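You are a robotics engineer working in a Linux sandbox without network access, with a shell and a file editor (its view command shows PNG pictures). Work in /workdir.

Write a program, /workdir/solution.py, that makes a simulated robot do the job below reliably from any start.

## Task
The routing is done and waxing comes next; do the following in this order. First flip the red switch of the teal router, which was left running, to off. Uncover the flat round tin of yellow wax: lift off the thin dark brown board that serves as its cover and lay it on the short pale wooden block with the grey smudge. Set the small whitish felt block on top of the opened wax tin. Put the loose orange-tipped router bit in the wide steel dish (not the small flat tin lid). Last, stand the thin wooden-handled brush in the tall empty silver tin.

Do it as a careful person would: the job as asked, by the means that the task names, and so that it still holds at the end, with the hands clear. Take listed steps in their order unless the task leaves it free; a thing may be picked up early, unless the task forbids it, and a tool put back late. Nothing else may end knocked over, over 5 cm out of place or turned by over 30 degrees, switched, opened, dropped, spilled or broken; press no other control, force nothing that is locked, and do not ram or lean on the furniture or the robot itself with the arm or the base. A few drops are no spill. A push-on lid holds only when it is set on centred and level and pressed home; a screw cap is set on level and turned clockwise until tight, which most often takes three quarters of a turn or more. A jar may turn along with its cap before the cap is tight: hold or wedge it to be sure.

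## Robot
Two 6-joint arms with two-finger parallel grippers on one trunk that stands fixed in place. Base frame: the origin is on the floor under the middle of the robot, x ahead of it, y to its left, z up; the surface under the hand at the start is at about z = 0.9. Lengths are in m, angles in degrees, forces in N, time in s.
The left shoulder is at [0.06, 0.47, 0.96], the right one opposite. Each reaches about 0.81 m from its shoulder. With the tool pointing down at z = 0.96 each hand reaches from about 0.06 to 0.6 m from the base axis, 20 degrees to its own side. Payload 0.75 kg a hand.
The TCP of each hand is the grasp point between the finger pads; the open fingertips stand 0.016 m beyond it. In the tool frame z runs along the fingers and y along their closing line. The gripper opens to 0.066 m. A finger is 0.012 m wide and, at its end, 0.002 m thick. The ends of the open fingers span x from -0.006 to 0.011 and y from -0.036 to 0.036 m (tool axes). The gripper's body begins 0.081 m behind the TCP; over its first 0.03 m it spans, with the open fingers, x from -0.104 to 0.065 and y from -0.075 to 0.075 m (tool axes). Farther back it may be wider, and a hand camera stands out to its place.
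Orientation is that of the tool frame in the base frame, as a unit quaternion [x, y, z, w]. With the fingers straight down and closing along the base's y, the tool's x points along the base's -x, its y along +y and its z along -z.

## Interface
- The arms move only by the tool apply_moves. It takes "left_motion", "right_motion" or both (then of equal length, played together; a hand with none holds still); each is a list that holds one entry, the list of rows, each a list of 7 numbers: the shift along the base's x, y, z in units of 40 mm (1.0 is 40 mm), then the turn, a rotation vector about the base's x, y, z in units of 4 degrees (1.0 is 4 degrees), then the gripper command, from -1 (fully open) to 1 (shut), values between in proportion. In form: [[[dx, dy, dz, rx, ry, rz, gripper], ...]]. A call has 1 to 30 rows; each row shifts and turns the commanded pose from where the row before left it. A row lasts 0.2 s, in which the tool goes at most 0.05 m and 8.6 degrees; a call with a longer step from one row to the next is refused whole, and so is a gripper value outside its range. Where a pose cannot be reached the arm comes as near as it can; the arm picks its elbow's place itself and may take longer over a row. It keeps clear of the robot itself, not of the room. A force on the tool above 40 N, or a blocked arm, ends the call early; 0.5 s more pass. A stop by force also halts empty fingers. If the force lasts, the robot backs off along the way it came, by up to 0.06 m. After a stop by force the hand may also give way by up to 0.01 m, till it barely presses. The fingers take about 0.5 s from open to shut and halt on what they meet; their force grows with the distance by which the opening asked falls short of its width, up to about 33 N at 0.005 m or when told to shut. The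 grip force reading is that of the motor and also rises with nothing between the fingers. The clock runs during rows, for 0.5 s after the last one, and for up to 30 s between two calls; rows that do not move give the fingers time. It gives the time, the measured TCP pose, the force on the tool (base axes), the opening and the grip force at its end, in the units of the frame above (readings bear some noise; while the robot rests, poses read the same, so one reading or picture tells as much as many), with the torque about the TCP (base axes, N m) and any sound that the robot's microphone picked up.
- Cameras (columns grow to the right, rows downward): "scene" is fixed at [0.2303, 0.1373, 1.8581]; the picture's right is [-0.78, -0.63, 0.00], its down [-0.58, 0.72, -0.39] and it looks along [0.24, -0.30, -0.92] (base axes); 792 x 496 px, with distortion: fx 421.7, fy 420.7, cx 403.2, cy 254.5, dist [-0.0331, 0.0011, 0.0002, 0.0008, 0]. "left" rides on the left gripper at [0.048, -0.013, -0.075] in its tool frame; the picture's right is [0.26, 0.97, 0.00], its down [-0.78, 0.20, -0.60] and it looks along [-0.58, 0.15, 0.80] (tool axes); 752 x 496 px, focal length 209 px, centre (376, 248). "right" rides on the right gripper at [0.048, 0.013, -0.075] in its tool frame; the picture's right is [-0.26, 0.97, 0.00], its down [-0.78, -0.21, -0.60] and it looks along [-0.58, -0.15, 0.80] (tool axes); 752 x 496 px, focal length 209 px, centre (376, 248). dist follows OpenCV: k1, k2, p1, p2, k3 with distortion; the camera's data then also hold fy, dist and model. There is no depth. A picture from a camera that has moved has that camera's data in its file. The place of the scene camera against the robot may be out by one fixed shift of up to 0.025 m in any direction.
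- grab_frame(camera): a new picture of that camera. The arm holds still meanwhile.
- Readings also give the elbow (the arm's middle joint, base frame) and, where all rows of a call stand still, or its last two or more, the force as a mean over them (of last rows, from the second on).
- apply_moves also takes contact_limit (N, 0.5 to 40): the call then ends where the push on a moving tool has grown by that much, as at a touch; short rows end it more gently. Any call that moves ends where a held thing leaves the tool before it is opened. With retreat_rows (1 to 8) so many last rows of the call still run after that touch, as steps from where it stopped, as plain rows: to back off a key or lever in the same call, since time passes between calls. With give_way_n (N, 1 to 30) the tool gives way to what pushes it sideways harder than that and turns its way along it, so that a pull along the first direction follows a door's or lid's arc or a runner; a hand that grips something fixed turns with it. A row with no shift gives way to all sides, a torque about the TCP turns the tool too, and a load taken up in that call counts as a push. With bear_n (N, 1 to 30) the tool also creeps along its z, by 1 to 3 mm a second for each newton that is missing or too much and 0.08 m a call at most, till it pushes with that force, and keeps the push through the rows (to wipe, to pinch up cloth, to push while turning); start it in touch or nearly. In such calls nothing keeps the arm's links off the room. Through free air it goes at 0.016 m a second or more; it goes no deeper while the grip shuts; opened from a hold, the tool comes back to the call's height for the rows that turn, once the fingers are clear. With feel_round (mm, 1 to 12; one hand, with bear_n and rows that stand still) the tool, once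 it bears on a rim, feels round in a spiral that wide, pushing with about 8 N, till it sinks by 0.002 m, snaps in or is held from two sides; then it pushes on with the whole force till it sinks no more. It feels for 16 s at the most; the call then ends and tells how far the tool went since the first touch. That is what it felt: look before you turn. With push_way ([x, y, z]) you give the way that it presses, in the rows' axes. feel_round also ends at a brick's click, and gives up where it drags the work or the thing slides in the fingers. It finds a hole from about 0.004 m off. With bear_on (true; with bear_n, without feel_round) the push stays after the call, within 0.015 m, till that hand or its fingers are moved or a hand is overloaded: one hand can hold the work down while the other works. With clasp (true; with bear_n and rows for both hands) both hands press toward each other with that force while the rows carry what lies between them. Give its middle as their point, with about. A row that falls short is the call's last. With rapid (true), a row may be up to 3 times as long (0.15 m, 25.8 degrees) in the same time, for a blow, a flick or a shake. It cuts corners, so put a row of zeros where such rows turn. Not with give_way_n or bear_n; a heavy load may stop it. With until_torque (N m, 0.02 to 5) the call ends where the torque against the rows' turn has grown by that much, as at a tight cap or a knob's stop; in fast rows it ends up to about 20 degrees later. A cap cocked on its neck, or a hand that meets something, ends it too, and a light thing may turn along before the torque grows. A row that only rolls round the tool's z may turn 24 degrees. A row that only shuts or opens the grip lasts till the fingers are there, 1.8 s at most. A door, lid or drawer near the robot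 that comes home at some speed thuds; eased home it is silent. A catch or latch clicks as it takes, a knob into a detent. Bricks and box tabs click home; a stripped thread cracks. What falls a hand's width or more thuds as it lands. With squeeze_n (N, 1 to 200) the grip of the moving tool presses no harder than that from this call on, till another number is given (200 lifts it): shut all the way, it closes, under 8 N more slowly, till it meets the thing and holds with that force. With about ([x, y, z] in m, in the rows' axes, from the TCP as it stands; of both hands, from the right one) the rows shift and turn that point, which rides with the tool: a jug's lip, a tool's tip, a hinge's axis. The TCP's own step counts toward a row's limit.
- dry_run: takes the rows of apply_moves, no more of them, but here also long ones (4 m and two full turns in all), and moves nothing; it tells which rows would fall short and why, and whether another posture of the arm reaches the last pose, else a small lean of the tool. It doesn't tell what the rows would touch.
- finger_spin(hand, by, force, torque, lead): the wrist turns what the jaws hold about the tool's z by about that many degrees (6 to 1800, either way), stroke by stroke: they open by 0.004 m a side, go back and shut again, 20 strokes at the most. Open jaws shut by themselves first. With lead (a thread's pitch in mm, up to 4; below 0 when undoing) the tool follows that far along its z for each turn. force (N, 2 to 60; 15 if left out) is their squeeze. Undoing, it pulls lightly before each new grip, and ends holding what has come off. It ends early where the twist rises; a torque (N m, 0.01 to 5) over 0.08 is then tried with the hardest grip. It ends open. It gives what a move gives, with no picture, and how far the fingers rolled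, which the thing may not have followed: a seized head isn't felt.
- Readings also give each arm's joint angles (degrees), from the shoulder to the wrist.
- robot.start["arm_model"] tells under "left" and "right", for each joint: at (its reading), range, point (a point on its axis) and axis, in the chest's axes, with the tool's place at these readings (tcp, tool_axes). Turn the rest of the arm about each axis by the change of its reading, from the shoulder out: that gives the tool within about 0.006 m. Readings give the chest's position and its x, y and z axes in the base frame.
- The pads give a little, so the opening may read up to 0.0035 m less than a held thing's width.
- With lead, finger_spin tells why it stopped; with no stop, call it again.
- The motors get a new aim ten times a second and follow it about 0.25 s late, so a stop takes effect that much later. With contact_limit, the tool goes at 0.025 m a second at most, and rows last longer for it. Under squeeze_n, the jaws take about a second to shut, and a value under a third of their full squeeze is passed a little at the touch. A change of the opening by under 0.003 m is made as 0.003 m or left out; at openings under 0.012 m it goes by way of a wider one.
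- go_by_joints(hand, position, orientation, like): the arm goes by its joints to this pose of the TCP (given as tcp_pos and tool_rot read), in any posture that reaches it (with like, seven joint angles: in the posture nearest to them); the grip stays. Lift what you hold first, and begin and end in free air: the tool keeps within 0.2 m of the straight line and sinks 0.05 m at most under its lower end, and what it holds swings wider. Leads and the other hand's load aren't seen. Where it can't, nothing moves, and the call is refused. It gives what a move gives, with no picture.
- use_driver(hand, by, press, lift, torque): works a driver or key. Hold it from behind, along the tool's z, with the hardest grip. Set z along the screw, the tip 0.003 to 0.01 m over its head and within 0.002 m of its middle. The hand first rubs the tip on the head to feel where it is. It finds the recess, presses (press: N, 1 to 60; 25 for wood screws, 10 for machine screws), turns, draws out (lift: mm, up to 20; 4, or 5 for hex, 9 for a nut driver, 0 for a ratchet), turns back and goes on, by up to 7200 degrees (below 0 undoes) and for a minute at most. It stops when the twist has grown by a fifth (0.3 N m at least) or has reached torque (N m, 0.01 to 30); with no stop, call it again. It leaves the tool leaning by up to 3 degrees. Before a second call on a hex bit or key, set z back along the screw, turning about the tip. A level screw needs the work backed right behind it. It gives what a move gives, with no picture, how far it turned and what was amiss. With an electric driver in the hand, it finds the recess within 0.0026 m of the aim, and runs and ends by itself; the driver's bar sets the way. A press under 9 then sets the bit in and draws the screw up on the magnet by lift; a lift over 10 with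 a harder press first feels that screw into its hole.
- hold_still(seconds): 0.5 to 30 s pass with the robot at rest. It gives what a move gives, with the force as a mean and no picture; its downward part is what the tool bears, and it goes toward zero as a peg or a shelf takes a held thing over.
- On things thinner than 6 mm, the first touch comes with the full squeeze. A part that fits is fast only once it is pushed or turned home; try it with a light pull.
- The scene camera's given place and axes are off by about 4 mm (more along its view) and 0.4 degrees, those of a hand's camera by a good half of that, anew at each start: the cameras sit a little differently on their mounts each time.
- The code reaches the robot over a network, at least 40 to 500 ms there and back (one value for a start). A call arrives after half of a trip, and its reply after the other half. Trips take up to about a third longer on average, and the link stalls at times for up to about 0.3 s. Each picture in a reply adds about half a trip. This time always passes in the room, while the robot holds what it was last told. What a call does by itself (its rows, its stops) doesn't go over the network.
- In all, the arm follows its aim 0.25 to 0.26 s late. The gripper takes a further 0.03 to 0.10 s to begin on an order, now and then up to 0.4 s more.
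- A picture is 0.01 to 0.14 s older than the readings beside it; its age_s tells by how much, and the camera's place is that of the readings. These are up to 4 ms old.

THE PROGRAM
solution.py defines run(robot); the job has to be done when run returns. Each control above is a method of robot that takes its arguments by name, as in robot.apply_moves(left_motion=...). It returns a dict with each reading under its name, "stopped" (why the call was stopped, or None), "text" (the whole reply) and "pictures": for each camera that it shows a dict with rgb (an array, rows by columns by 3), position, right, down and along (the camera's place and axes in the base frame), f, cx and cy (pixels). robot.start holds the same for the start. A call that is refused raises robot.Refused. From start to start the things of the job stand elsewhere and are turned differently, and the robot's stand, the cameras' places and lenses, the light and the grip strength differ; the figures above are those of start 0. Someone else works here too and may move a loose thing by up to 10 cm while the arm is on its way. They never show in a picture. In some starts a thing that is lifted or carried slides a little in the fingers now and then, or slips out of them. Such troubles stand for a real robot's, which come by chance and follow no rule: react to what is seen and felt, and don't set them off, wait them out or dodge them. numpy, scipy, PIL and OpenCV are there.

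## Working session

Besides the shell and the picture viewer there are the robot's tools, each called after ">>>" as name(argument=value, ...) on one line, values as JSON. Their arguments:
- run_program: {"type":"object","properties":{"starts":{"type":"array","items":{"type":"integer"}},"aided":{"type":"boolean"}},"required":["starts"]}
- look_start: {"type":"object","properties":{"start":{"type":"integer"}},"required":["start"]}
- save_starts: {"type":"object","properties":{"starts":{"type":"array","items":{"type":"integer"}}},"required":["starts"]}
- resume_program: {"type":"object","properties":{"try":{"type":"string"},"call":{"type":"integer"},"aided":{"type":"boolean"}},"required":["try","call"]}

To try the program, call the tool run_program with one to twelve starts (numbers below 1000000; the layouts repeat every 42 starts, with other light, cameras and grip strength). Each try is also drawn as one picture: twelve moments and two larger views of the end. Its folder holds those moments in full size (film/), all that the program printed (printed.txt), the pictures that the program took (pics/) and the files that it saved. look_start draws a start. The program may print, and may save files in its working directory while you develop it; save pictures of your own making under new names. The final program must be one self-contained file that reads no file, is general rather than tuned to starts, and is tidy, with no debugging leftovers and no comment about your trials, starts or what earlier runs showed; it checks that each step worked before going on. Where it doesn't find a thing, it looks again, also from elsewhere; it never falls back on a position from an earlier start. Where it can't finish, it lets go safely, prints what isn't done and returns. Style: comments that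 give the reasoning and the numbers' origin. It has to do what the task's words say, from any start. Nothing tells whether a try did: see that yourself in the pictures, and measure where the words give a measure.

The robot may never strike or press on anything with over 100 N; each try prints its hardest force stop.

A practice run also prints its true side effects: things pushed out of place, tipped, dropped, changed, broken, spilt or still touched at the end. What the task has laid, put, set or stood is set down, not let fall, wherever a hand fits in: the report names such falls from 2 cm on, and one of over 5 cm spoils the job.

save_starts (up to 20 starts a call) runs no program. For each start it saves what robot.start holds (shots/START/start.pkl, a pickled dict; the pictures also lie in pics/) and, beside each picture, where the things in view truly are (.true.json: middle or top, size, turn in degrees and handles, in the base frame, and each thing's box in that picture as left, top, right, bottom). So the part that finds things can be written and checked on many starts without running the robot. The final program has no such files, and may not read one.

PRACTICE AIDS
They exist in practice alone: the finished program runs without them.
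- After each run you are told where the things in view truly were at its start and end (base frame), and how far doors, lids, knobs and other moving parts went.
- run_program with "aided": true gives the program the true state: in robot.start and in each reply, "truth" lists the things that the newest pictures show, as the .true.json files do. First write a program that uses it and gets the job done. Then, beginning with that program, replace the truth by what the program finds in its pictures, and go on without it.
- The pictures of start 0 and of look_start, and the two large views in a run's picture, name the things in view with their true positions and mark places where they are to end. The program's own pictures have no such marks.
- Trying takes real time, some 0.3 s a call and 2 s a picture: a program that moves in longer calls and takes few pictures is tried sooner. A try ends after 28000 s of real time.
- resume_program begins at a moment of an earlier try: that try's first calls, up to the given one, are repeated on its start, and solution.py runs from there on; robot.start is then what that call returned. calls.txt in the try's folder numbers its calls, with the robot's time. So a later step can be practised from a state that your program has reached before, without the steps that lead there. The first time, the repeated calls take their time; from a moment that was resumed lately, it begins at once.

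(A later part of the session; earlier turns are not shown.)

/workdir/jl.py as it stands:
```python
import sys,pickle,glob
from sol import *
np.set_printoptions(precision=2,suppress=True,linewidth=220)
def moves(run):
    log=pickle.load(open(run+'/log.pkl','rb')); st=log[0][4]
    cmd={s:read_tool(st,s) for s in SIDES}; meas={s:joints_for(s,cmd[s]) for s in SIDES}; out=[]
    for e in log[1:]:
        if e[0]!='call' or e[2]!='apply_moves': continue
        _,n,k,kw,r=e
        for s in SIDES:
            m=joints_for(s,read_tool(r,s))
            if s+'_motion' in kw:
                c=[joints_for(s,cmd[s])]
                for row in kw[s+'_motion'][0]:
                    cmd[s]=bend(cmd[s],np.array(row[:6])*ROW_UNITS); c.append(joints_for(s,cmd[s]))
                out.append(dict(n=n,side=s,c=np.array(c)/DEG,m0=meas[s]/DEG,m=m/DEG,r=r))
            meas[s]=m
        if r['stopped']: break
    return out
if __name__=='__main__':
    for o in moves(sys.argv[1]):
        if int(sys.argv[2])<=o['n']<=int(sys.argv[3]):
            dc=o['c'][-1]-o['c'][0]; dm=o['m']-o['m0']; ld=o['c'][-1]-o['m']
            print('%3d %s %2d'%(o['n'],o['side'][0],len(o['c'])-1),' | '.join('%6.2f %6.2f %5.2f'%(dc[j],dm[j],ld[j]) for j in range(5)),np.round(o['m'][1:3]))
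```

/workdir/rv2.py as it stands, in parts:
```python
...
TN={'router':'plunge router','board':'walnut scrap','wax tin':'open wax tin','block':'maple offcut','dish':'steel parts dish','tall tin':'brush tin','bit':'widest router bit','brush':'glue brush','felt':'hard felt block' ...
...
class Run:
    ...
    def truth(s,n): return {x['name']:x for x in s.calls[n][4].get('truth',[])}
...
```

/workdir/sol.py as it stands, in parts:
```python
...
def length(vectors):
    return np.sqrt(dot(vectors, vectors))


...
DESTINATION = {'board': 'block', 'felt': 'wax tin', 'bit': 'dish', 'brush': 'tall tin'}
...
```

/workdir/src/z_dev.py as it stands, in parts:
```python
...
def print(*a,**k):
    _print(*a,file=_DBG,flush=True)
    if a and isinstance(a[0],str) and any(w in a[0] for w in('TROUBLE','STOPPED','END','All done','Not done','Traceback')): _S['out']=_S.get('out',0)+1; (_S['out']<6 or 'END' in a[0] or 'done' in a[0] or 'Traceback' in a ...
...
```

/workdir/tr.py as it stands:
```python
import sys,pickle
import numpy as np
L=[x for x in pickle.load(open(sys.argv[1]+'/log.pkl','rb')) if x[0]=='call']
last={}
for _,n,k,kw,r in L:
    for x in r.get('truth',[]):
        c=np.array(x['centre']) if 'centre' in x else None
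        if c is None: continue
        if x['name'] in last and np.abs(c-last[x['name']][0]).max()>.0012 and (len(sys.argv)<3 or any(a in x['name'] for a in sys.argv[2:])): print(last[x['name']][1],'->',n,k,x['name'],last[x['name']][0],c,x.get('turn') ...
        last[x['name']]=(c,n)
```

>>> run_program(starts=[13,2,3,5,6,7,8,9], aided=true)

```text
start 13: the program ran to its end; ended at 303 s after 133 calls; force stops 0; side effects: none; picture: runs/011_start13/film.png
truly, at the start (base frame, m): router switch middle [0.504, 0.1, 1.04], turned to 24.0 degrees (shut -24.0, open 24.0); walnut scrap middle [0.46, 0.29, 0.936], turned -90.0 degrees; maple offcut middle [0.599, 0.209, 0.91], turned -27.0 degrees; hard felt block middle [0.329, 0.108, 0.91], turned 104.0 degrees; open wax tin middle [0.46, 0.29, 0.915], turned -90.0 degrees; widest router bit middle [0.556, -0.041, 0.93], turned -9.0 degrees; steel parts dish middle [0.406, -0.188, 0.921], turned 123.0 degrees; glue brush middle [0.527, 0.04, 0.904], turned -173.0 degrees; brush tin middle [0.579, -0.105, 0.942], turned -175.0 degrees; blue-banded battery middle [0.55, 0.1, 1.099], turned -90.0 degrees; plunge router middle [0.55, 0.1, 1.005], turned -90.0 degrees; router base middle [0.549, 0.099, 0.912], slid to -0.0 (shut 0.0, open 0.014); wax tin lid middle [0.609, -0.375, 0.904], turned -90.0 degrees
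truly, at the end (base frame, m): router switch middle [0.503, 0.102, 1.031], turned to -22.9 degrees (shut -24.0, open 24.0); walnut scrap middle [0.598, 0.208, 0.926], turned -57.0 degrees; maple offcut middle [0.599, 0.209, 0.91], turned -27.0 degrees; hard felt block middle [0.461, 0.29, 0.94], turned 176.0 degrees; open wax tin middle [0.46, 0.29, 0.915], turned -90.0 degrees; widest router bit middle [0.41, -0.19, 0.923], turned -164.0 degrees; steel parts dish middle [0.406, -0.188, 0.921], turned 123.0 degrees; glue brush middle [0.564, -0.096, 0.979], turned 150.0 degrees; brush tin middle [0.582, -0.106, 0.942], turned -175.0 degrees; glue-specked bar clamp trigger middle [0.379, 0.692, 0.917], turned to -0.0 degrees (shut 0.0, open 20.0); glue-specked bar clamp middle [0.366, 0.736, 0.917], turned -95.0 degrees; glue-specked bar clamp release lever middle [0.388, 0.729, 0.917], turned to -0.0 degrees (shut 0.0, open 10.0); steel rule middle [0.46, 0.757, 0.921], turned -148.0 degrees; glue-specked bar clamp bar middle [0.5, 0.746, 0.917], slid to 0.1159 (shut 0.0, open 0.198)
truly, parts that move: router switch turns from -24 (shut) to 24 (open) degrees: 24 at the start, -24 to 24 on the way, -22.9 at the end; router base slides from 0 (shut) to 14 (open) mm: -0 at the start, -0 to 0.8 on the way, -0 at the end; glue-specked bar clamp trigger turns from 0 (shut) to 20 (open) degrees: -0 at the start, -0 to -0 on the way, -0 at the end; glue-specked bar clamp release lever turns from 0 (shut) to 10 (open) degrees: -0 at the start, -0 to -0 on the way, -0 at the end; glue-specked bar clamp bar slides from 0 (shut) to 198 (open) mm: 115.9 at the start, 115.9 to 115.9 on the way, 115.9 at the end; router bit turns from 0 (shut) to 360 (open) degrees: 158921 at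 the start, 158921 to 191621 on the way, 191621 at the end
All done.
END sim 295 real 344 cpu 39

start 2: the program ran to its end; ended at 247 s after 115 calls; force stops 0; side effects: none; picture: runs/011_start2/film.png
truly, at the start (base frame, m): router switch middle [0.504, -0.05, 1.04], turned to 24.0 degrees (shut -24.0, open 24.0); walnut scrap middle [0.46, 0.14, 0.936], turned -90.0 degrees; maple offcut middle [0.601, 0.227, 0.91], turned -45.0 degrees; hard felt block middle [0.558, 0.068, 0.91], turned 115.0 degrees; open wax tin middle [0.46, 0.14, 0.915], turned -90.0 degrees; widest router bit middle [0.369, -0.184, 0.93], turned 14.0 degrees; steel parts dish middle [0.441, -0.319, 0.921], turned 62.0 degrees; glue brush middle [0.38, -0.046, 0.904], turned -90.0 degrees; brush tin middle [0.725, -0.216, 0.942], turned 132.0 degrees; glue-specked bar clamp trigger middle [0.379, 0.542, 0.917], turned to -0.0 degrees (shut 0.0, open 20.0); glue-specked bar clamp middle [0.366, 0.586, 0.917], turned -95.0 degrees; glue-specked bar clamp release lever middle [0.388, 0.579, 0.917], turned to -0.0 degrees (shut 0.0, open 10.0); blue-banded battery middle [0.55, -0.05, 1.099], turned -90.0 degrees; steel rule middle [0.46, 0.607, 0.921], turned -148.0 degrees; plunge router middle [0.55, -0.05, 1.005], turned -90.0 degrees; glue-specked bar clamp bar middle [0.5, 0.596, 0.917], slid to 0.1159 (shut 0.0, open 0.198)
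truly, at the end (base frame, m): router switch middle [0.504, -0.05, 1.03], turned to -24.0 degrees (shut -24.0, open 24.0); walnut scrap middle [0.603, 0.228, 0.926], turned -46.0 degrees; maple offcut middle [0.603, 0.229, 0.91], turned -46.0 degrees; hard felt block middle [0.457, 0.141, 0.94], turned 141.0 degrees; open wax tin middle [0.46, 0.14, 0.915], turned -90.0 degrees; widest router bit middle [0.441, -0.323, 0.923], turned -1.0 degrees; steel parts dish middle [0.441, -0.319, 0.921], turned 62.0 degrees; glue brush middle [0.71, -0.23, 0.979], turned -137.0 degrees; brush tin middle [0.725, -0.216, 0.942], turned 132.0 degrees
truly, parts that move: router switch turns from -24 (shut) to 24 (open) degrees: 24 at the start, -24 to 24 on the way, -24 at the end; glue-specked bar clamp trigger turns from 0 (shut) to 20 (open) degrees: -0 at the start, -0 to -0 on the way, -0 at the end; glue-specked bar clamp release lever turns from 0 (shut) to 10 (open) degrees: -0 at the start, -0 to -0 on the way, -0 at the end; glue-specked bar clamp bar slides from 0 (shut) to 198 (open) mm: 115.9 at the start, 115.9 to 115.9 on the way, 115.9 at the end; router base slides from 0 (shut) to 14 (open) mm: -0 at the start, -0 to 1.4 on the way, -0 at the end; router bit turns from 0 (shut) to 360 (open) degrees: 156094 at the start, 156094 to 181444 on the way, 181444 at the end
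All done.
END sim 237 real 297 cpu 40

start 3: the program ran to its end; ended at 258 s after 133 calls; force stops 0; side effects: none; picture: runs/011_start3/film.png
truly, at the start (base frame, m): router switch middle [0.504, -0.05, 1.04], turned to 24.0 degrees (shut -24.0, open 24.0); walnut scrap middle [0.46, 0.14, 0.936], turned -90.0 degrees; maple offcut middle [0.605, 0.222, 0.91], turned 75.0 degrees; hard felt block middle [0.466, -0.016, 0.91], turned 70.0 degrees; open wax tin middle [0.46, 0.14, 0.915], turned -90.0 degrees; widest router bit middle [0.423, -0.135, 0.93], turned -13.0 degrees; steel parts dish middle [0.44, -0.341, 0.921], turned -4.0 degrees; glue brush middle [0.336, -0.071, 0.904], turned 88.0 degrees; brush tin middle [0.631, -0.203, 0.942], turned -90.0 degrees; glue-specked bar clamp trigger middle [0.379, 0.542, 0.917], turned to -0.0 degrees (shut 0.0, open 20.0); glue-specked bar clamp middle [0.366, 0.586, 0.917], turned -95.0 degrees; glue-specked bar clamp release lever middle [0.388, 0.579, 0.917], turned to -0.0 degrees (shut 0.0, open 10.0); blue-banded battery middle [0.55, -0.05, 1.099], turned -90.0 degrees; steel rule middle [0.46, 0.607, 0.921], turned -148.0 degrees; plunge router middle [0.55, -0.05, 1.005], turned -90.0 degrees; glue-specked bar clamp bar middle [0.5, 0.596, 0.917], slid to 0.1159 (shut 0.0, open 0.198)
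truly, at the end (base frame, m): router switch middle [0.504, -0.05, 1.03], turned to -24.0 degrees (shut -24.0, open 24.0); walnut scrap middle [0.606, 0.221, 0.926], turned -45.0 degrees; maple offcut middle [0.605, 0.222, 0.91], turned 75.0 degrees; hard felt block middle [0.458, 0.138, 0.94], turned 106.0 degrees; open wax tin middle [0.458, 0.139, 0.915], turned -89.0 degrees; widest router bit middle [0.442, -0.343, 0.923], turned -3.0 degrees; steel parts dish middle [0.44, -0.341, 0.921], turned -4.0 degrees; glue brush middle [0.634, -0.196, 0.99], turned -107.0 degrees; brush tin middle [0.631, -0.203, 0.942], turned -90.0 degrees; glue-specked bar clamp middle [0.366, 0.586, 0.917], turned -95.0 degrees; glue-specked bar clamp release lever middle [0.388, 0.579, 0.917], turned to -0.0 degrees (shut 0.0, open 10.0); glue-specked bar clamp trigger middle [0.379, 0.542, 0.917], turned to -0.0 degrees (shut 0.0, open 20.0); steel rule middle [0.46, 0.607, 0.921], turned -148.0 degrees; glue-specked bar clamp bar middle [0.5, 0.596, 0.917], slid to 0.1159 (shut 0.0, open 0.198)
truly, parts that move: router switch turns from -24 (shut) to 24 (open) degrees: 24 at the start, -24 to 24 on the way, -24 at the end; glue-specked bar clamp trigger turns from 0 (shut) to 20 (open) degrees: -0 at the start, -0 to -0 on the way, -0 at the end; glue-specked bar clamp release lever turns from 0 (shut) to 10 (open) degrees: -0 at the start, -0 to -0 on the way, -0 at the end; glue-specked bar clamp bar slides from 0 (shut) to 198 (open) mm: 115.9 at the start, 115.9 to 115.9 on the way, 115.9 at the end; router base slides from 0 (shut) to 14 (open) mm: -0 at the start, -0 to 2.4 on the way, -0 at the end; router bit turns from 0 (shut) to 360 (open) degrees: 149774 at the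 start, 149774 to 180512 on the way, 180512 at the end
All done.
END sim 251 real 316 cpu 39

start 5: the program ran to its end; ended at 239 s after 122 calls; force stops 0; side effects: none; picture: runs/011_start5/film.png
truly, at the start (base frame, m): router switch middle [0.454, -0.05, 1.04], turned to 24.0 degrees (shut -24.0, open 24.0); walnut scrap middle [0.41, 0.14, 0.936], turned -90.0 degrees; maple offcut middle [0.531, 0.187, 0.91], turned -84.0 degrees; hard felt block middle [0.379, -0.012, 0.91], turned 2.0 degrees; open wax tin middle [0.41, 0.14, 0.915], turned -90.0 degrees; widest router bit middle [0.44, -0.245, 0.93], turned 171.0 degrees; steel parts dish middle [0.379, -0.364, 0.921], turned 95.0 degrees; glue brush middle [0.363, -0.096, 0.904], turned -152.0 degrees; brush tin middle [0.533, -0.226, 0.942], turned -55.0 degrees; glue-specked bar clamp trigger middle [0.329, 0.542, 0.917], turned to -0.0 degrees (shut 0.0, open 20.0); blue-banded battery middle [0.5, -0.05, 1.099], turned -90.0 degrees; glue-specked bar clamp release lever middle [0.338, 0.579, 0.917], turned to -0.0 degrees (shut 0.0, open 10.0); glue-specked bar clamp middle [0.316, 0.586, 0.917], turned -95.0 degrees; plunge router middle [0.5, -0.05, 1.005], turned -90.0 degrees; steel rule middle [0.41, 0.607, 0.921], turned -148.0 degrees; glue-specked bar clamp bar middle [0.45, 0.596, 0.917], slid to 0.1159 (shut 0.0, open 0.198)
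truly, at the end (base frame, m): router switch middle [0.454, -0.05, 1.03], turned to -24.0 degrees (shut -24.0, open 24.0); walnut scrap middle [0.53, 0.185, 0.926], turned -83.0 degrees; maple offcut middle [0.531, 0.187, 0.91], turned -84.0 degrees; hard felt block middle [0.407, 0.138, 0.94], turned -49.0 degrees; open wax tin middle [0.409, 0.14, 0.915], turned -89.0 degrees; widest router bit middle [0.374, -0.369, 0.923], turned 166.0 degrees; steel parts dish middle [0.379, -0.364, 0.921], turned 95.0 degrees; glue brush middle [0.531, -0.221, 0.99], turned -2.0 degrees; brush tin middle [0.533, -0.226, 0.942], turned -55.0 degrees; wax tin lid middle [0.559, -0.525, 0.904], turned -90.0 degrees
truly, parts that move: router switch turns from -24 (shut) to 24 (open) degrees: 24 at the start, -24 to 24 on the way, -24 at the end; glue-specked bar clamp trigger turns from 0 (shut) to 20 (open) degrees: -0 at the start, -0 to -0 on the way, -0 at the end; glue-specked bar clamp release lever turns from 0 (shut) to 10 (open) degrees: -0 at the start, -0 to -0 on the way, -0 at the end; glue-specked bar clamp bar slides from 0 (shut) to 198 (open) mm: 115.9 at the start, 115.9 to 115.9 on the way, 115.9 at the end; router bit turns from 0 (shut) to 360 (open) degrees: 90472.7 at the start, 90472.7 to 191222 on the way, 191222 at the end; router base slides from 0 (shut) to 14 (open) mm: -0 at the start, -0 to 0.9 on the way, -0 at the end; third cabinet top drawer slides from 0 (shut) to 380 (open) mm: -0 at the start, -0 to -0 on the way, -0 at the end
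All done.
END sim 229 real 302 cpu 38

start 6: the program ran to its end; ended at 244 s after 128 calls; force stops 0; side effects: none; picture: runs/011_start6/film.png
truly, at the start (base frame, m): router switch middle [0.504, 0.0, 1.04], turned to 24.0 degrees (shut -24.0, open 24.0); walnut scrap middle [0.46, 0.19, 0.936], turned -90.0 degrees; maple offcut middle [0.58, 0.212, 0.91], turned -113.0 degrees; hard felt block middle [0.425, 0.007, 0.91], turned 4.0 degrees; open wax tin middle [0.46, 0.19, 0.915], turned -90.0 degrees; widest router bit middle [0.495, -0.127, 0.93], turned -43.0 degrees; steel parts dish middle [0.438, -0.357, 0.921], turned 152.0 degrees; glue brush middle [0.354, -0.094, 0.904], turned -143.0 degrees; brush tin middle [0.602, -0.326, 0.942], turned 120.0 degrees; glue-specked bar clamp trigger middle [0.379, 0.592, 0.917], turned to -0.0 degrees (shut 0.0, open 20.0); glue-specked bar clamp middle [0.366, 0.636, 0.917], turned -95.0 degrees; glue-specked bar clamp release lever middle [0.388, 0.629, 0.917], turned to -0.0 degrees (shut 0.0, open 10.0); blue-banded battery middle [0.55, 0.0, 1.099], turned -90.0 degrees; steel rule middle [0.46, 0.657, 0.921], turned -148.0 degrees; plunge router middle [0.55, 0.0, 1.005], turned -90.0 degrees; glue-specked bar clamp bar middle [0.5, 0.646, 0.917], slid to 0.1159 (shut 0.0, open 0.198)
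truly, at the end (base frame, m): router switch middle [0.504, 0.0, 1.03], turned to -24.0 degrees (shut -24.0, open 24.0); walnut scrap middle [0.581, 0.211, 0.926], turned -53.0 degrees; maple offcut middle [0.58, 0.212, 0.91], turned -113.0 degrees; hard felt block middle [0.461, 0.196, 0.94], turned -58.0 degrees; open wax tin middle [0.464, 0.194, 0.915], turned -93.0 degrees; widest router bit middle [0.447, -0.349, 0.923], turned 105.0 degrees; steel parts dish middle [0.438, -0.357, 0.921], turned 152.0 degrees; glue brush middle [0.588, -0.311, 0.978], turned 132.0 degrees; brush tin middle [0.602, -0.326, 0.942], turned 120.0 degrees; glue-specked bar clamp middle [0.366, 0.636, 0.917], turned -95.0 degrees; glue-specked bar clamp trigger middle [0.379, 0.592, 0.917], turned to -0.0 degrees (shut 0.0, open 20.0); glue-specked bar clamp release lever middle [0.388, 0.629, 0.917], turned to -0.0 degrees (shut 0.0, open 10.0); steel rule middle [0.46, 0.657, 0.921], turned -148.0 degrees; glue-specked bar clamp bar middle [0.5, 0.646, 0.917], slid to 0.1159 (shut 0.0, open 0.198)
truly, parts that move: router switch turns from -24 (shut) to 24 (open) degrees: 24 at the start, -24 to 24 on the way, -24 at the end; glue-specked bar clamp trigger turns from 0 (shut) to 20 (open) degrees: -0 at the start, -0 to -0 on the way, -0 at the end; glue-specked bar clamp release lever turns from 0 (shut) to 10 (open) degrees: -0 at the start, -0 to -0 on the way, -0 at the end; glue-specked bar clamp bar slides from 0 (shut) to 198 (open) mm: 115.9 at the start, 115.9 to 115.9 on the way, 115.9 at the end; router base slides from 0 (shut) to 14 (open) mm: -0 at the start, -0 to 2.4 on the way, -0 at the end; router bit turns from 0 (shut) to 360 (open) degrees: 149808 at the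 start, 149808 to 186898 on the way, 186898 at the end
109 TROUBLE the tall tin is not where it was
All done.
END sim 238 real 294 cpu 35

start 7: the program ran to its end; ended at 243 s after 120 calls; force stops 0; side effects: glue brush on the floor; glue brush was dropped, not set down; picture: runs/011_start7/film.png
truly, at the start (base frame, m): router switch middle [0.504, -0.05, 1.04], turned to 24.0 degrees (shut -24.0, open 24.0); walnut scrap middle [0.46, 0.14, 0.936], turned -90.0 degrees; maple offcut middle [0.586, 0.276, 0.91], turned 176.0 degrees; hard felt block middle [0.449, -0.047, 0.91], turned -176.0 degrees; open wax tin middle [0.46, 0.14, 0.915], turned -90.0 degrees; widest router bit middle [0.398, -0.198, 0.93], turned 146.0 degrees; steel parts dish middle [0.46, -0.333, 0.921], turned 108.0 degrees; glue brush middle [0.32, -0.129, 0.904], turned 91.0 degrees; brush tin middle [0.623, -0.335, 0.942], turned 122.0 degrees; glue-specked bar clamp trigger middle [0.379, 0.542, 0.917], turned to -0.0 degrees (shut 0.0, open 20.0); glue-specked bar clamp middle [0.366, 0.586, 0.917], turned -95.0 degrees; blue-banded battery middle [0.55, -0.05, 1.099], turned -90.0 degrees; glue-specked bar clamp release lever middle [0.388, 0.579, 0.917], turned to -0.0 degrees (shut 0.0, open 10.0); plunge router middle [0.55, -0.05, 1.005], turned -90.0 degrees; steel rule middle [0.46, 0.607, 0.921], turned -148.0 degrees; glue-specked bar clamp bar middle [0.5, 0.596, 0.917], slid to 0.1159 (shut 0.0, open 0.198)
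truly, at the end (base frame, m): router switch middle [0.504, -0.05, 1.03], turned to -24.0 degrees (shut -24.0, open 24.0); walnut scrap middle [0.585, 0.275, 0.926], turned -5.0 degrees; maple offcut middle [0.586, 0.276, 0.91], turned 176.0 degrees; hard felt block middle [0.458, 0.141, 0.94], turned 166.0 degrees; open wax tin middle [0.46, 0.14, 0.915], turned -90.0 degrees; widest router bit middle [0.503, -0.257, 0.923], turned -59.0 degrees; steel parts dish middle [0.498, -0.259, 0.921], turned 106.0 degrees; glue brush middle [0.209, -0.298, 0.004], turned 66.0 degrees; brush tin middle [0.623, -0.335, 0.942], turned 122.0 degrees
truly, parts that move: router switch turns from -24 (shut) to 24 (open) degrees: 24 at the start, -24 to 24 on the way, -24 at the end; glue-specked bar clamp trigger turns from 0 (shut) to 20 (open) degrees: -0 at the start, -0 to -0 on the way, -0 at the end; glue-specked bar clamp release lever turns from 0 (shut) to 10 (open) degrees: -0 at the start, -0 to -0 on the way, -0 at the end; glue-specked bar clamp bar slides from 0 (shut) to 198 (open) mm: 115.9 at the start, 115.9 to 115.9 on the way, 115.9 at the end; router base slides from 0 (shut) to 14 (open) mm: -0 at the start, -0 to 1.1 on the way, -0 at the end; router bit turns from 0 (shut) to 360 (open) degrees: 152269 at the start, 152269 to 189426 on the way, 189426 at the end
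   STOPPED 104 stopped in row 5 (right hand): the held thing left the tool; the commanded pose 
114 TROUBLE no hand can get at the brush
115 TROUBLE no hand can get at the brush
116 TROUBLE no hand can get at the brush
117 TROUBLE no hand can get at the brush
Not done: move the brush to the tall tin, check the board, check the felt, check the bit, check the brush
END sim 224 real 307 cpu 51

start 8: the program ran to its end; ended at 340 s after 159 calls; force stops 0; side effects: none; picture: runs/011_start8/film.png
truly, at the start (base frame, m): router switch middle [0.454, -0.05, 1.04], turned to 24.0 degrees (shut -24.0, open 24.0); walnut scrap middle [0.41, 0.14, 0.936], turned -90.0 degrees; maple offcut middle [0.573, 0.219, 0.91], turned 164.0 degrees; hard felt block middle [0.306, 0.099, 0.91], turned 33.0 degrees; open wax tin middle [0.41, 0.14, 0.915], turned -90.0 degrees; widest router bit middle [0.412, -0.065, 0.93], turned -99.0 degrees; steel parts dish middle [0.422, -0.359, 0.921], turned 158.0 degrees; glue brush middle [0.321, -0.13, 0.904], turned 86.0 degrees; brush tin middle [0.639, -0.232, 0.942], turned 43.0 degrees; blue-banded battery middle [0.5, -0.05, 1.099], turned -90.0 degrees; glue-specked bar clamp trigger middle [0.329, 0.542, 0.917], turned to -0.0 degrees (shut 0.0, open 20.0); glue-specked bar clamp release lever middle [0.338, 0.579, 0.917], turned to -0.0 degrees (shut 0.0, open 10.0); glue-specked bar clamp middle [0.316, 0.586, 0.917], turned -95.0 degrees; plunge router middle [0.5, -0.05, 1.005], turned -90.0 degrees; steel rule middle [0.41, 0.607, 0.921], turned -148.0 degrees; glue-specked bar clamp bar middle [0.45, 0.596, 0.917], slid to 0.1159 (shut 0.0, open 0.198)
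truly, at the end (base frame, m): router switch middle [0.454, -0.05, 1.03], turned to -24.0 degrees (shut -24.0, open 24.0); walnut scrap middle [0.572, 0.218, 0.926], turned -16.0 degrees; maple offcut middle [0.573, 0.219, 0.91], turned 164.0 degrees; hard felt block middle [0.409, 0.14, 0.94], turned -108.0 degrees; open wax tin middle [0.41, 0.14, 0.915], turned -90.0 degrees; widest router bit middle [0.423, -0.36, 0.923], turned 28.0 degrees; steel parts dish middle [0.422, -0.359, 0.921], turned 158.0 degrees; glue brush middle [0.651, -0.215, 0.978], turned 56.0 degrees; brush tin middle [0.639, -0.232, 0.942], turned 43.0 degrees; glue-specked bar clamp middle [0.316, 0.586, 0.917], turned -95.0 degrees; glue-specked bar clamp release lever middle [0.338, 0.579, 0.917], turned to -0.0 degrees (shut 0.0, open 10.0); glue-specked bar clamp trigger middle [0.329, 0.542, 0.917], turned to -0.0 degrees (shut 0.0, open 20.0); steel rule middle [0.41, 0.607, 0.921], turned -148.0 degrees; glue-specked bar clamp bar middle [0.45, 0.596, 0.917], slid to 0.1159 (shut 0.0, open 0.198); wax tin lid middle [0.559, -0.525, 0.904], turned -90.0 degrees
truly, parts that move: router switch turns from -24 (shut) to 24 (open) degrees: 24 at the start, -24 to 24 on the way, -24 at the end; glue-specked bar clamp trigger turns from 0 (shut) to 20 (open) degrees: -0 at the start, -0 to -0 on the way, -0 at the end; glue-specked bar clamp release lever turns from 0 (shut) to 10 (open) degrees: -0 at the start, -0 to -0 on the way, -0 at the end; glue-specked bar clamp bar slides from 0 (shut) to 198 (open) mm: 115.9 at the start, 115.9 to 115.9 on the way, 115.9 at the end; router bit turns from 0 (shut) to 360 (open) degrees: 31237.6 at the start, 31237.6 to 180246 on the way, 180246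 at the end; router base slides from 0 (shut) to 14 (open) mm: -0 at the start, -0 to 0.8 on the way, -0 at the end
100 TROUBLE the brush has moved
All done.
END sim 331 real 391 cpu 48

start 9: the program ran to its end; ended at 241 s after 125 calls; force stops 0; side effects: none; picture: runs/011_start9/film.png
truly, at the start (base frame, m): router switch middle [0.504, 0.0, 1.04], turned to 24.0 degrees (shut -24.0, open 24.0); walnut scrap middle [0.46, 0.19, 0.936], turned -90.0 degrees; maple offcut middle [0.641, 0.285, 0.91], turned -48.0 degrees; hard felt block middle [0.394, 0.079, 0.91], turned 16.0 degrees; open wax tin middle [0.46, 0.19, 0.915], turned -90.0 degrees; widest router bit middle [0.465, -0.008, 0.93], turned -36.0 degrees; steel parts dish middle [0.428, -0.352, 0.921], turned -7.0 degrees; glue brush middle [0.387, -0.082, 0.904], turned -70.0 degrees; brush tin middle [0.649, -0.212, 0.942], turned -4.0 degrees; blue-banded battery middle [0.55, 0.0, 1.099], turned -90.0 degrees; plunge router middle [0.55, 0.0, 1.005], turned -90.0 degrees; router base middle [0.549, -0.001, 0.912], slid to -0.0 (shut 0.0, open 0.014)
truly, at the end (base frame, m): router switch middle [0.504, 0.001, 1.03], turned to -24.0 degrees (shut -24.0, open 24.0); walnut scrap middle [0.641, 0.285, 0.926], turned -48.0 degrees; maple offcut middle [0.641, 0.285, 0.91], turned -48.0 degrees; hard felt block middle [0.459, 0.19, 0.94], turned 2.0 degrees; open wax tin middle [0.46, 0.19, 0.915], turned -90.0 degrees; widest router bit middle [0.419, -0.36, 0.923], turned -15.0 degrees; steel parts dish middle [0.425, -0.352, 0.921], turned -6.0 degrees; glue brush middle [0.657, -0.2, 0.99], turned 111.0 degrees; brush tin middle [0.649, -0.212, 0.942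], turned -4.0 degrees; glue-specked bar clamp middle [0.366, 0.636, 0.917], turned -95.0 degrees; glue-specked bar clamp trigger middle [0.379, 0.592, 0.917], turned to -0.0 degrees (shut 0.0, open 20.0); glue-specked bar clamp release lever middle [0.388, 0.629, 0.917], turned to -0.0 degrees (shut 0.0, open 10.0); steel rule middle [0.46, 0.657, 0.921], turned -148.0 degrees; glue-specked bar clamp bar middle [0.5, 0.646, 0.917], slid to 0.1159 (shut 0.0, open 0.198)
truly, parts that move: router switch turns from -24 (shut) to 24 (open) degrees: 24 at the start, -24 to 24 on the way, -24 at the end; router base slides from 0 (shut) to 14 (open) mm: -0 at the start, -0 to -0 on the way, -0 at the end; glue-specked bar clamp trigger turns from 0 (shut) to 20 (open) degrees: -0 at the start, -0 to -0 on the way, -0 at the end; glue-specked bar clamp release lever turns from 0 (shut) to 10 (open) degrees: -0 at the start, -0 to -0 on the way, -0 at the end; glue-specked bar clamp bar slides from 0 (shut) to 198 (open) mm: 115.9 at the start, 115.9 to 115.9 on the way, 115.9 at the end; router bit turns from 0 (shut) to 360 (open) degrees: 161349 at the start, 161349 to 194082 on the way, 194082 at the end
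All done.
END sim 232 real 302 cpu 35
```

```bash
cd /workdir; export OMP_NUM_THREADS=1; ./d 11.7 92 115 170; python3 tr.py runs/011_start7 brush | cut -c1-120 | tail; python3 jl.py runs/011_start7 100 104 | cut -c1-200
```

```text
 93 t171 look right 0.8s  bit 0.52/0.9 mv11 e[ 6 -1 -1] 
 95 t175 look scene 1.2s  board 0.87/1.0 mv1 e[7 8 3] wax tin 0.86/1.0 mv1 e[8 6 0] block 0.55/1.0 mv1 e[ 9  9 -1] dish 0.82/1.0 mv1 e[11  2  1] tall tin 0.78/1.0 mv1 e[1
 95 pick brush right cost 0.4 az -87 tilt 8 q [ 57  30  76  -5  82 -34] into tall tin leg [ 0  0 62] 0.1s
 97 t182 look right 0.2s  brush 0.83/0.8 mv2 e[10  2  0] 
 97 pick brush right cost 0.5 az -87 tilt 8 q [ 57  30  76  -5  81 -34] into tall tin leg [ 0  0 62] 0.1s
 99   reach x1 miss 2.7 [-0.8 -1.6 -1.6] F [0.9, 3.4, 6.1]
100 t185 look right 0.1s  brush 0.75/0.8 mv1 e[10  2  0] 
101   reach x1 miss 1.6 [1.  0.9 0.6] F [1.5, 3.7, 7.3]
102   shut 12.9
103   reach x1 miss 2.8 [-0.8  1.5  1.8] F [1.5, -0.4, -9.0]
107 t199 look scene 2.4s  board 0.87/1.0 mv0 e[7 8 3] wax tin 0.85/1.0 mv0 e[9 6 0] block 0.56/1.0 mv0 e[10  9 -1] dish 0.81/1.0 mv1 e[10  1  1] tall tin 0.76/1.0 mv0 e[1
109 t206 look right 1.5s  brush?! 0.04/1.0 mv0 e[120 171 900] 
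112 t217 look left 1.5s  brush?! 0.04/1.0 mv0 e[120 171 900] 
114 t224 look scene 4.1s  brush 0.46/1.0 mv679 e[ 616 -170  900] 
114 pick brush NOWHERE 0.0s
114 pick brush NOWHERE 0.0s
114 drag  NOWHERE 0.0s
114 TROUBLE no hand can get at the brush
115 t224 look scene 2.5s  board 0.86/1.0 mv0 e[7 7 2] wax tin 0.85/0.9 mv0 e[9 8 0] block 0.56/1.0 mv0 e[10  9  0] dish 0.82/1.0 mv0 e[10  1  1] tall tin 0.76/1.0 mv0 e[1
115 pick brush NOWHERE 0.0s
115 pick brush NOWHERE 0.0s
115 drag  NOWHERE 0.0s
115 TROUBLE no hand can get at the brush
101 -> 102 apply_moves glue brush [ 0.32  -0.129  0.904] [ 0.323 -0.129  0.904] None
102 -> 103 apply_moves glue brush [ 0.323 -0.129  0.904] [ 0.318 -0.128  0.918] None
103 -> 104 apply_moves glue brush [ 0.318 -0.128  0.918] [ 0.203 -0.295  0.023] None
104 -> 105 apply_moves glue brush [ 0.203 -0.295  0.023] [ 0.209 -0.298  0.004] None
101 r  6  -0.25  -0.22  0.24 |   1.12   1.17  0.83 |   3.47   3.36 -0.32 |  -0.49  -0.30 -1.08 |  -4.71  -4.48 -0.90 [30. 75.]
102 r  2   0.00  -0.22  0.46 |   0.00  -0.07  0.90 |   0.00   0.18 -0.50 |   0.00  -0.25 -0.84 |   0.00  -0.56 -0.33 [30. 75.]
103 r  4   0.41   0.34  0.53 |  -3.33  -0.95 -1.48 |  -1.70  -1.11 -1.09 |   0.59   0.48 -0.73 |   2.32   2.15 -0.17 [29. 74.]
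104 r  5  -0.33  -0.09  0.30 |  -1.79  -1.69 -1.58 |  -6.33  -6.78 -0.63 |  -0.29  -0.01 -1.01 |   8.29   8.60 -0.48 [27. 67.]
```

View /workdir/runs/011_start7/film.png

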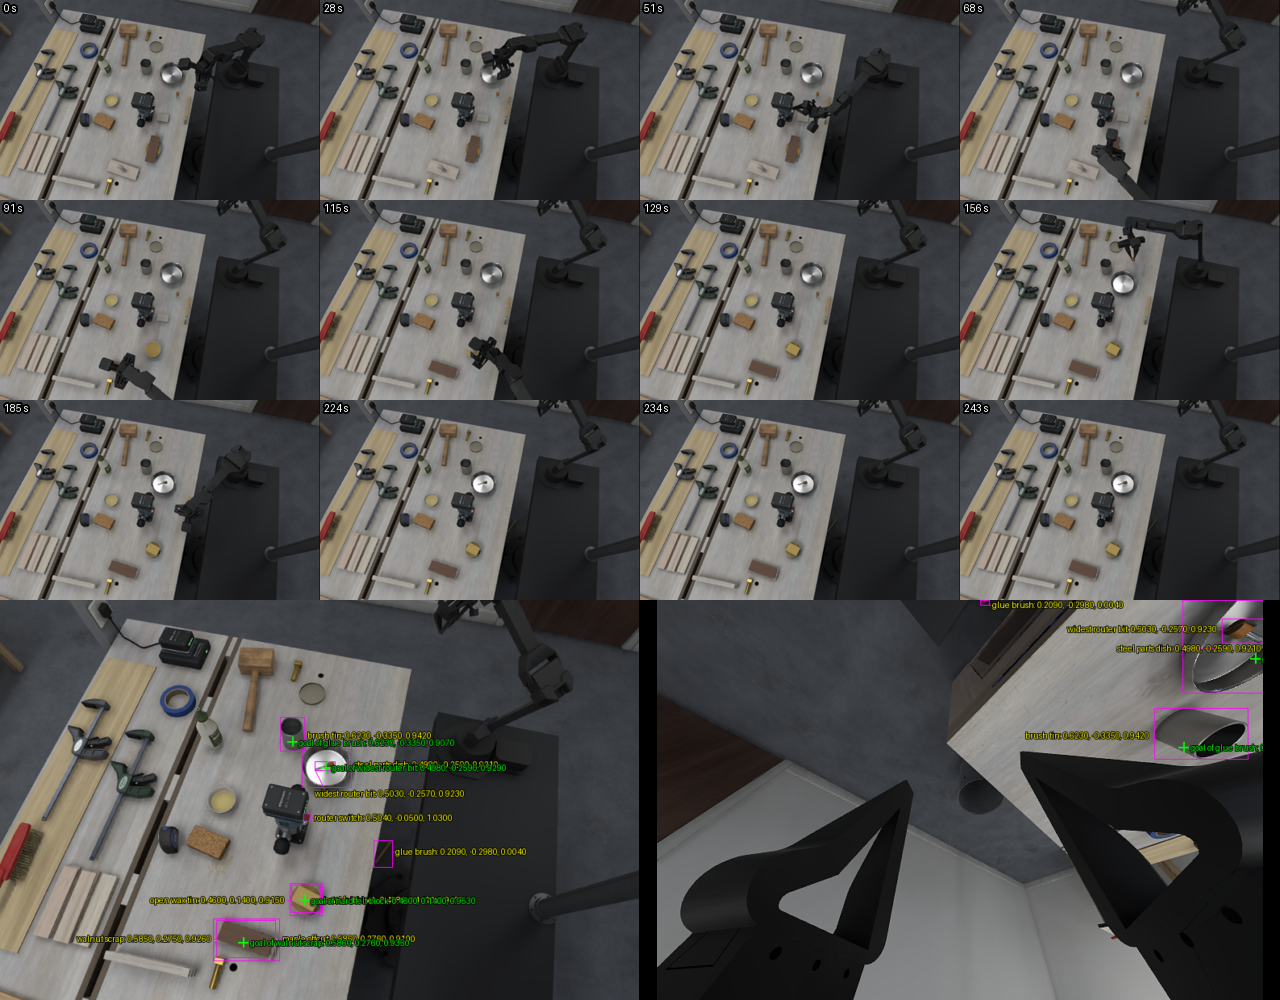

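```bash
cd /workdir; export OMP_NUM_THREADS=1; cat > e1.py <<'E'
from rv2 import *
import glob
for d in sorted(glob.glob('runs/0[01][0-9]_start*')):
    try: R=Run(d)
    except Exception: continue
    for n,e in R.calls.items():
        if e[4].get('stopped') and 'left the tool' in e[4]['stopped']:
            s='left' if 'left_motion' in e[3] else 'right'
            print(d,n,e[4]['stopped'][:30],'rows',len(e[3][s+'_motion'][0]))
            for k in range(n-3,n+2):
                r=R.calls[k][4]; T=R.truth(k); 
                tcp=np.array(r[s+'_tcp_pos']); near=min((x for x in T.values() if x['name'] in [TN[a] for a in DESTINATION]),key=lambda x:length(np.array(x['centre'])-np.array(R.calls[n-2][4][s+'_tcp_pos'])) if 1 else 0) if T else None
                print('   ',k,'t %.1f'%r['t'],tcp,'open',r[s+'_opening'],'grip',r[s+'_grip_force'],near and (near['name'],near['centre']),[l for l in r['text'].split('\n') if 'heard' in l])
E
python3 e1.py | cut -c1-170
```

```text
runs/009_start4 34 stopped in row 6 (left hand):  rows 6
    31 t 74.6 [0.51 0.26 0.95] open 0.066 grip 0.1 ('walnut scrap', [0.51, 0.24, 0.936]) []
    32 t 76.3 [0.51 0.26 0.95] open 0.049 grip 32.0 ('walnut scrap', [0.511, 0.238, 0.936]) []
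    33 t 77.7 [0.51 0.26 0.95] open 0.049 grip 32.0 ('walnut scrap', [0.509, 0.238, 0.944]) []
    34 t 79.8 [0.51 0.26 1.01] open 0.0 grip 23.5 ('walnut scrap', [0.508, 0.24, 0.936]) []
    35 t 81.2 [0.51 0.26 1.01] open 0.066 grip 0.2 ('walnut scrap', [0.508, 0.24, 0.936]) []
runs/009_start4 45 stopped in row 5 (left hand):  rows 5
    42 t 96.4 [0.51 0.25 0.94] open 0.0658 grip 0.0 ('walnut scrap', [0.508, 0.24, 0.936]) []
    43 t 98.0 [0.51 0.25 0.94] open 0.049 grip 31.8 ('walnut scrap', [0.508, 0.239, 0.936]) []
    44 t 99.4 [0.51 0.25 0.95] open 0.049 grip 32.1 ('walnut scrap', [0.508, 0.24, 0.946]) []
    45 t 101.3 [0.51 0.25 1.  ] open 0.0 grip 25.4 ('walnut scrap', [0.508, 0.244, 0.936]) []
    46 t 102.7 [0.51 0.25 1.  ] open 0.066 grip 0.1 ('walnut scrap', [0.508, 0.244, 0.936]) []
runs/009_start4 124 stopped in row 6 (right hand): rows 6
    121 t 236.0 [0.46 0.04 0.93] open 0.0418 grip 0.1 ('glue brush', [0.432, 0.096, 0.904]) []
    122 t 237.2 [0.46 0.04 0.93] open 0.0139 grip 31.8 ('glue brush', [0.435, 0.098, 0.905]) []
    123 t 238.6 [0.45 0.04 0.93] open 0.0139 grip 32.1 ('glue brush', [0.428, 0.099, 0.911]) []
    124 t 240.7 [0.46 0.01 0.97] open 0.0 grip 24.6 ('glue brush', [0.433, 0.085, 0.904]) []
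    125 t 242.0 [0.46 0.01 0.97] open 0.0658 grip 0.0 ('glue brush', [0.433, 0.085, 0.904]) []
runs/011_start7 104 stopped in row 5 (right hand): rows 5
    101 t 187.5 [ 0.33 -0.1   0.92] open 0.0422 grip 0.0 ('glue brush', [0.32, -0.129, 0.904]) []
    102 t 188.7 [ 0.33 -0.1   0.92] open 0.0129 grip 30.8 ('glue brush', [0.323, -0.129, 0.904]) []
    103 t 190.1 [ 0.33 -0.1   0.93] open 0.0129 grip 31.1 ('glue brush', [0.318, -0.128, 0.918]) []
    104 t 192.4 [ 0.33 -0.1   0.98] open 0.0 grip 23.7 ('widest router bit', [0.503, -0.257, 0.923]) ['heard: thud']
    105 t 193.8 [ 0.33 -0.1   0.98] open 0.066 grip 0.0 ('widest router bit', [0.503, -0.257, 0.923]) []
```

```bash
cd /workdir; export OMP_NUM_THREADS=1; python3 rv2.py 11.7:97,100; ls runs/011_start7/film
```

```text
00_0s.png
01_28s.png
02_51s.png
03_68s.png
04_91s.png
05_115s.png
06_129s.png
07_156s.png
08_185s.png
09_224s.png
10_234s.png
11_243s.png
```

View /workdir/v/a.png

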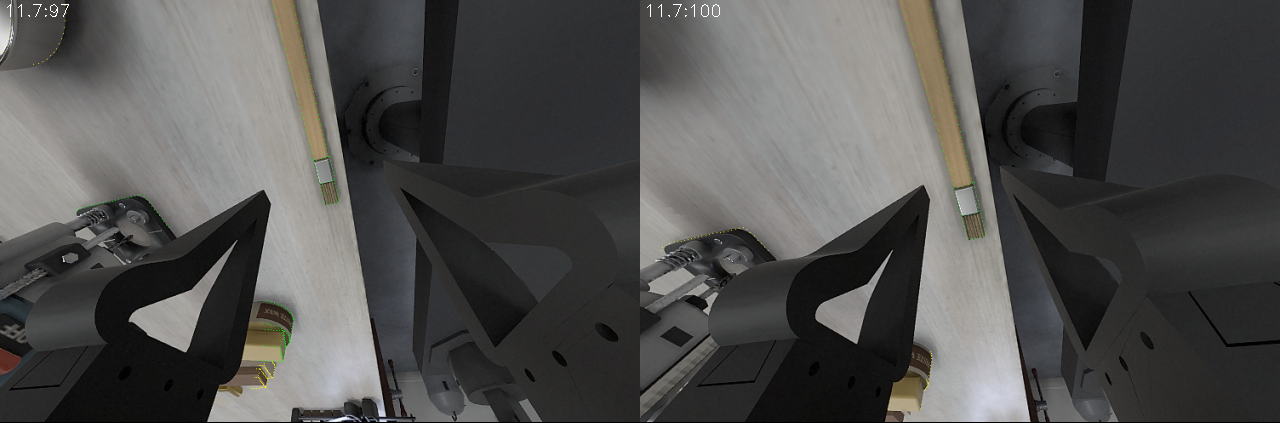

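```bash
cd /workdir; export OMP_NUM_THREADS=1; cat tb.py | head -40; cat tplan.py
```

```text
from rv2 import *
a,rr=combinations(np.arange(0,360,10)*DEG,np.sqrt(np.arange(.05,1,.1))*.03); M=np.c_[rr*np.cos(a),rr*np.sin(a),0*a+.044]
for r in ('009.18','009.4','009.1','009.0','007.5','007.4','007.1'):
    R=Run(r); o=''
    for n in R.obs:
        try: B,v,p,seen=R.view(n)
        except Exception as e: continue
        B.missing.add('brush'); B.aim(v); P=place(B.where('tall tin'),M); P=P[v.shows(P)]
        if len(P)<100 or R.obs[n][2]=='scene' and n>12 and 'brush' not in B.handled: continue
        c=sample(v.colours,v.pixels(P)[None])[0]; lk=likeness(c,'beech')
        o+=f"\n  {n} {R.obs[n][2]} {'H' if 'brush' in B.handled else ' '} n{len(P)} {(lk>.05).mean():.2f} {(lk>.2).mean():.2f} {(lk>.4).mean():.2f} {np.median(c,0)}"
    print(r,o)
from tp import *
def desc(P,st): return 'NOWHERE' if st is NOWHERE else '%-5s %4.1f az %4.0f tilt %3.0f %s'%(st.side,st.cost,np.arctan2(st.tool[1,2],st.tool[0,2])/DEG,np.arccos(-st.tool[2,2])/DEG,st.into or np.round(st.leg*1e3))
def world(s):
    B=Belief(load(s)); T=truth(s)
    for n in T: B.put(n,T[n],RESTING_SPREAD)
    B.bare[:]=True; B.bare[:,:int((T['router'][0,3]-.26-MAP_CORNER[0])/MAP_CELL)]=False
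    for side in SIDES: B.joints[side]=PARK
    return B
def sim(B,P,n,show):
    dn=DESTINATION[n]; drags=0
    for k in range(4):
        t=time.time(); st=P.choose(n,lambda tg,into:P.pick(n,tg,into)); o=f'{n:5s} pick {desc(P,st)} {time.time()-t:.1f}s'
        if st.cost>CORNERED+4*drags and n!='bit':
            t=time.time(); d=P.drag(n); o+=f' DRAG {desc(P,d)} {time.time()-t:.1f}s'
            if d is not NOWHERE: show(o); drags+=1; B.put(n,shift(*d.leg)@B.where(n),RESTING_SPREAD); continue
        if st is NOWHERE: show(o); return
        pose=B.where(n); hand=st.tool
        if n=='bit': pose = pose @ turn('z', np.arctan2(-pose[:3, 0] @ hand[:3, 1], pose[:3, 1] @ hand[:3, 1]))
        grip=squared(inv(hand)@pose); g=P.gaps(st.side,P.joints(st.side,st.tool),GAPE[n],None,None,('bench',n,'wax tin' if n=='board' else ''))[2:].min()
        lv=P.choose(n,lambda tg,into:P.leave(st.side,n,grip,tg,into)); o+=f' gap {g*1e3:.0f} | leave {desc(P,lv)}'
        if st.cost>3.5 or k or lv.into!=dn: show(o)
        B.put(n,lv.tool@grip,RESTING_SPREAD)
        if lv.into==dn: return
if __name__=='__main__':
  for s in eval(sys.argv[1]):
    B=world(s); P=Planner(B); f=P.flip()
    if f.cost>1.5: print(s,'flip',desc(P,f))
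    for n in DESTINATION: sim(B,P,n,lambda o:print(s,o,flush=True))
```

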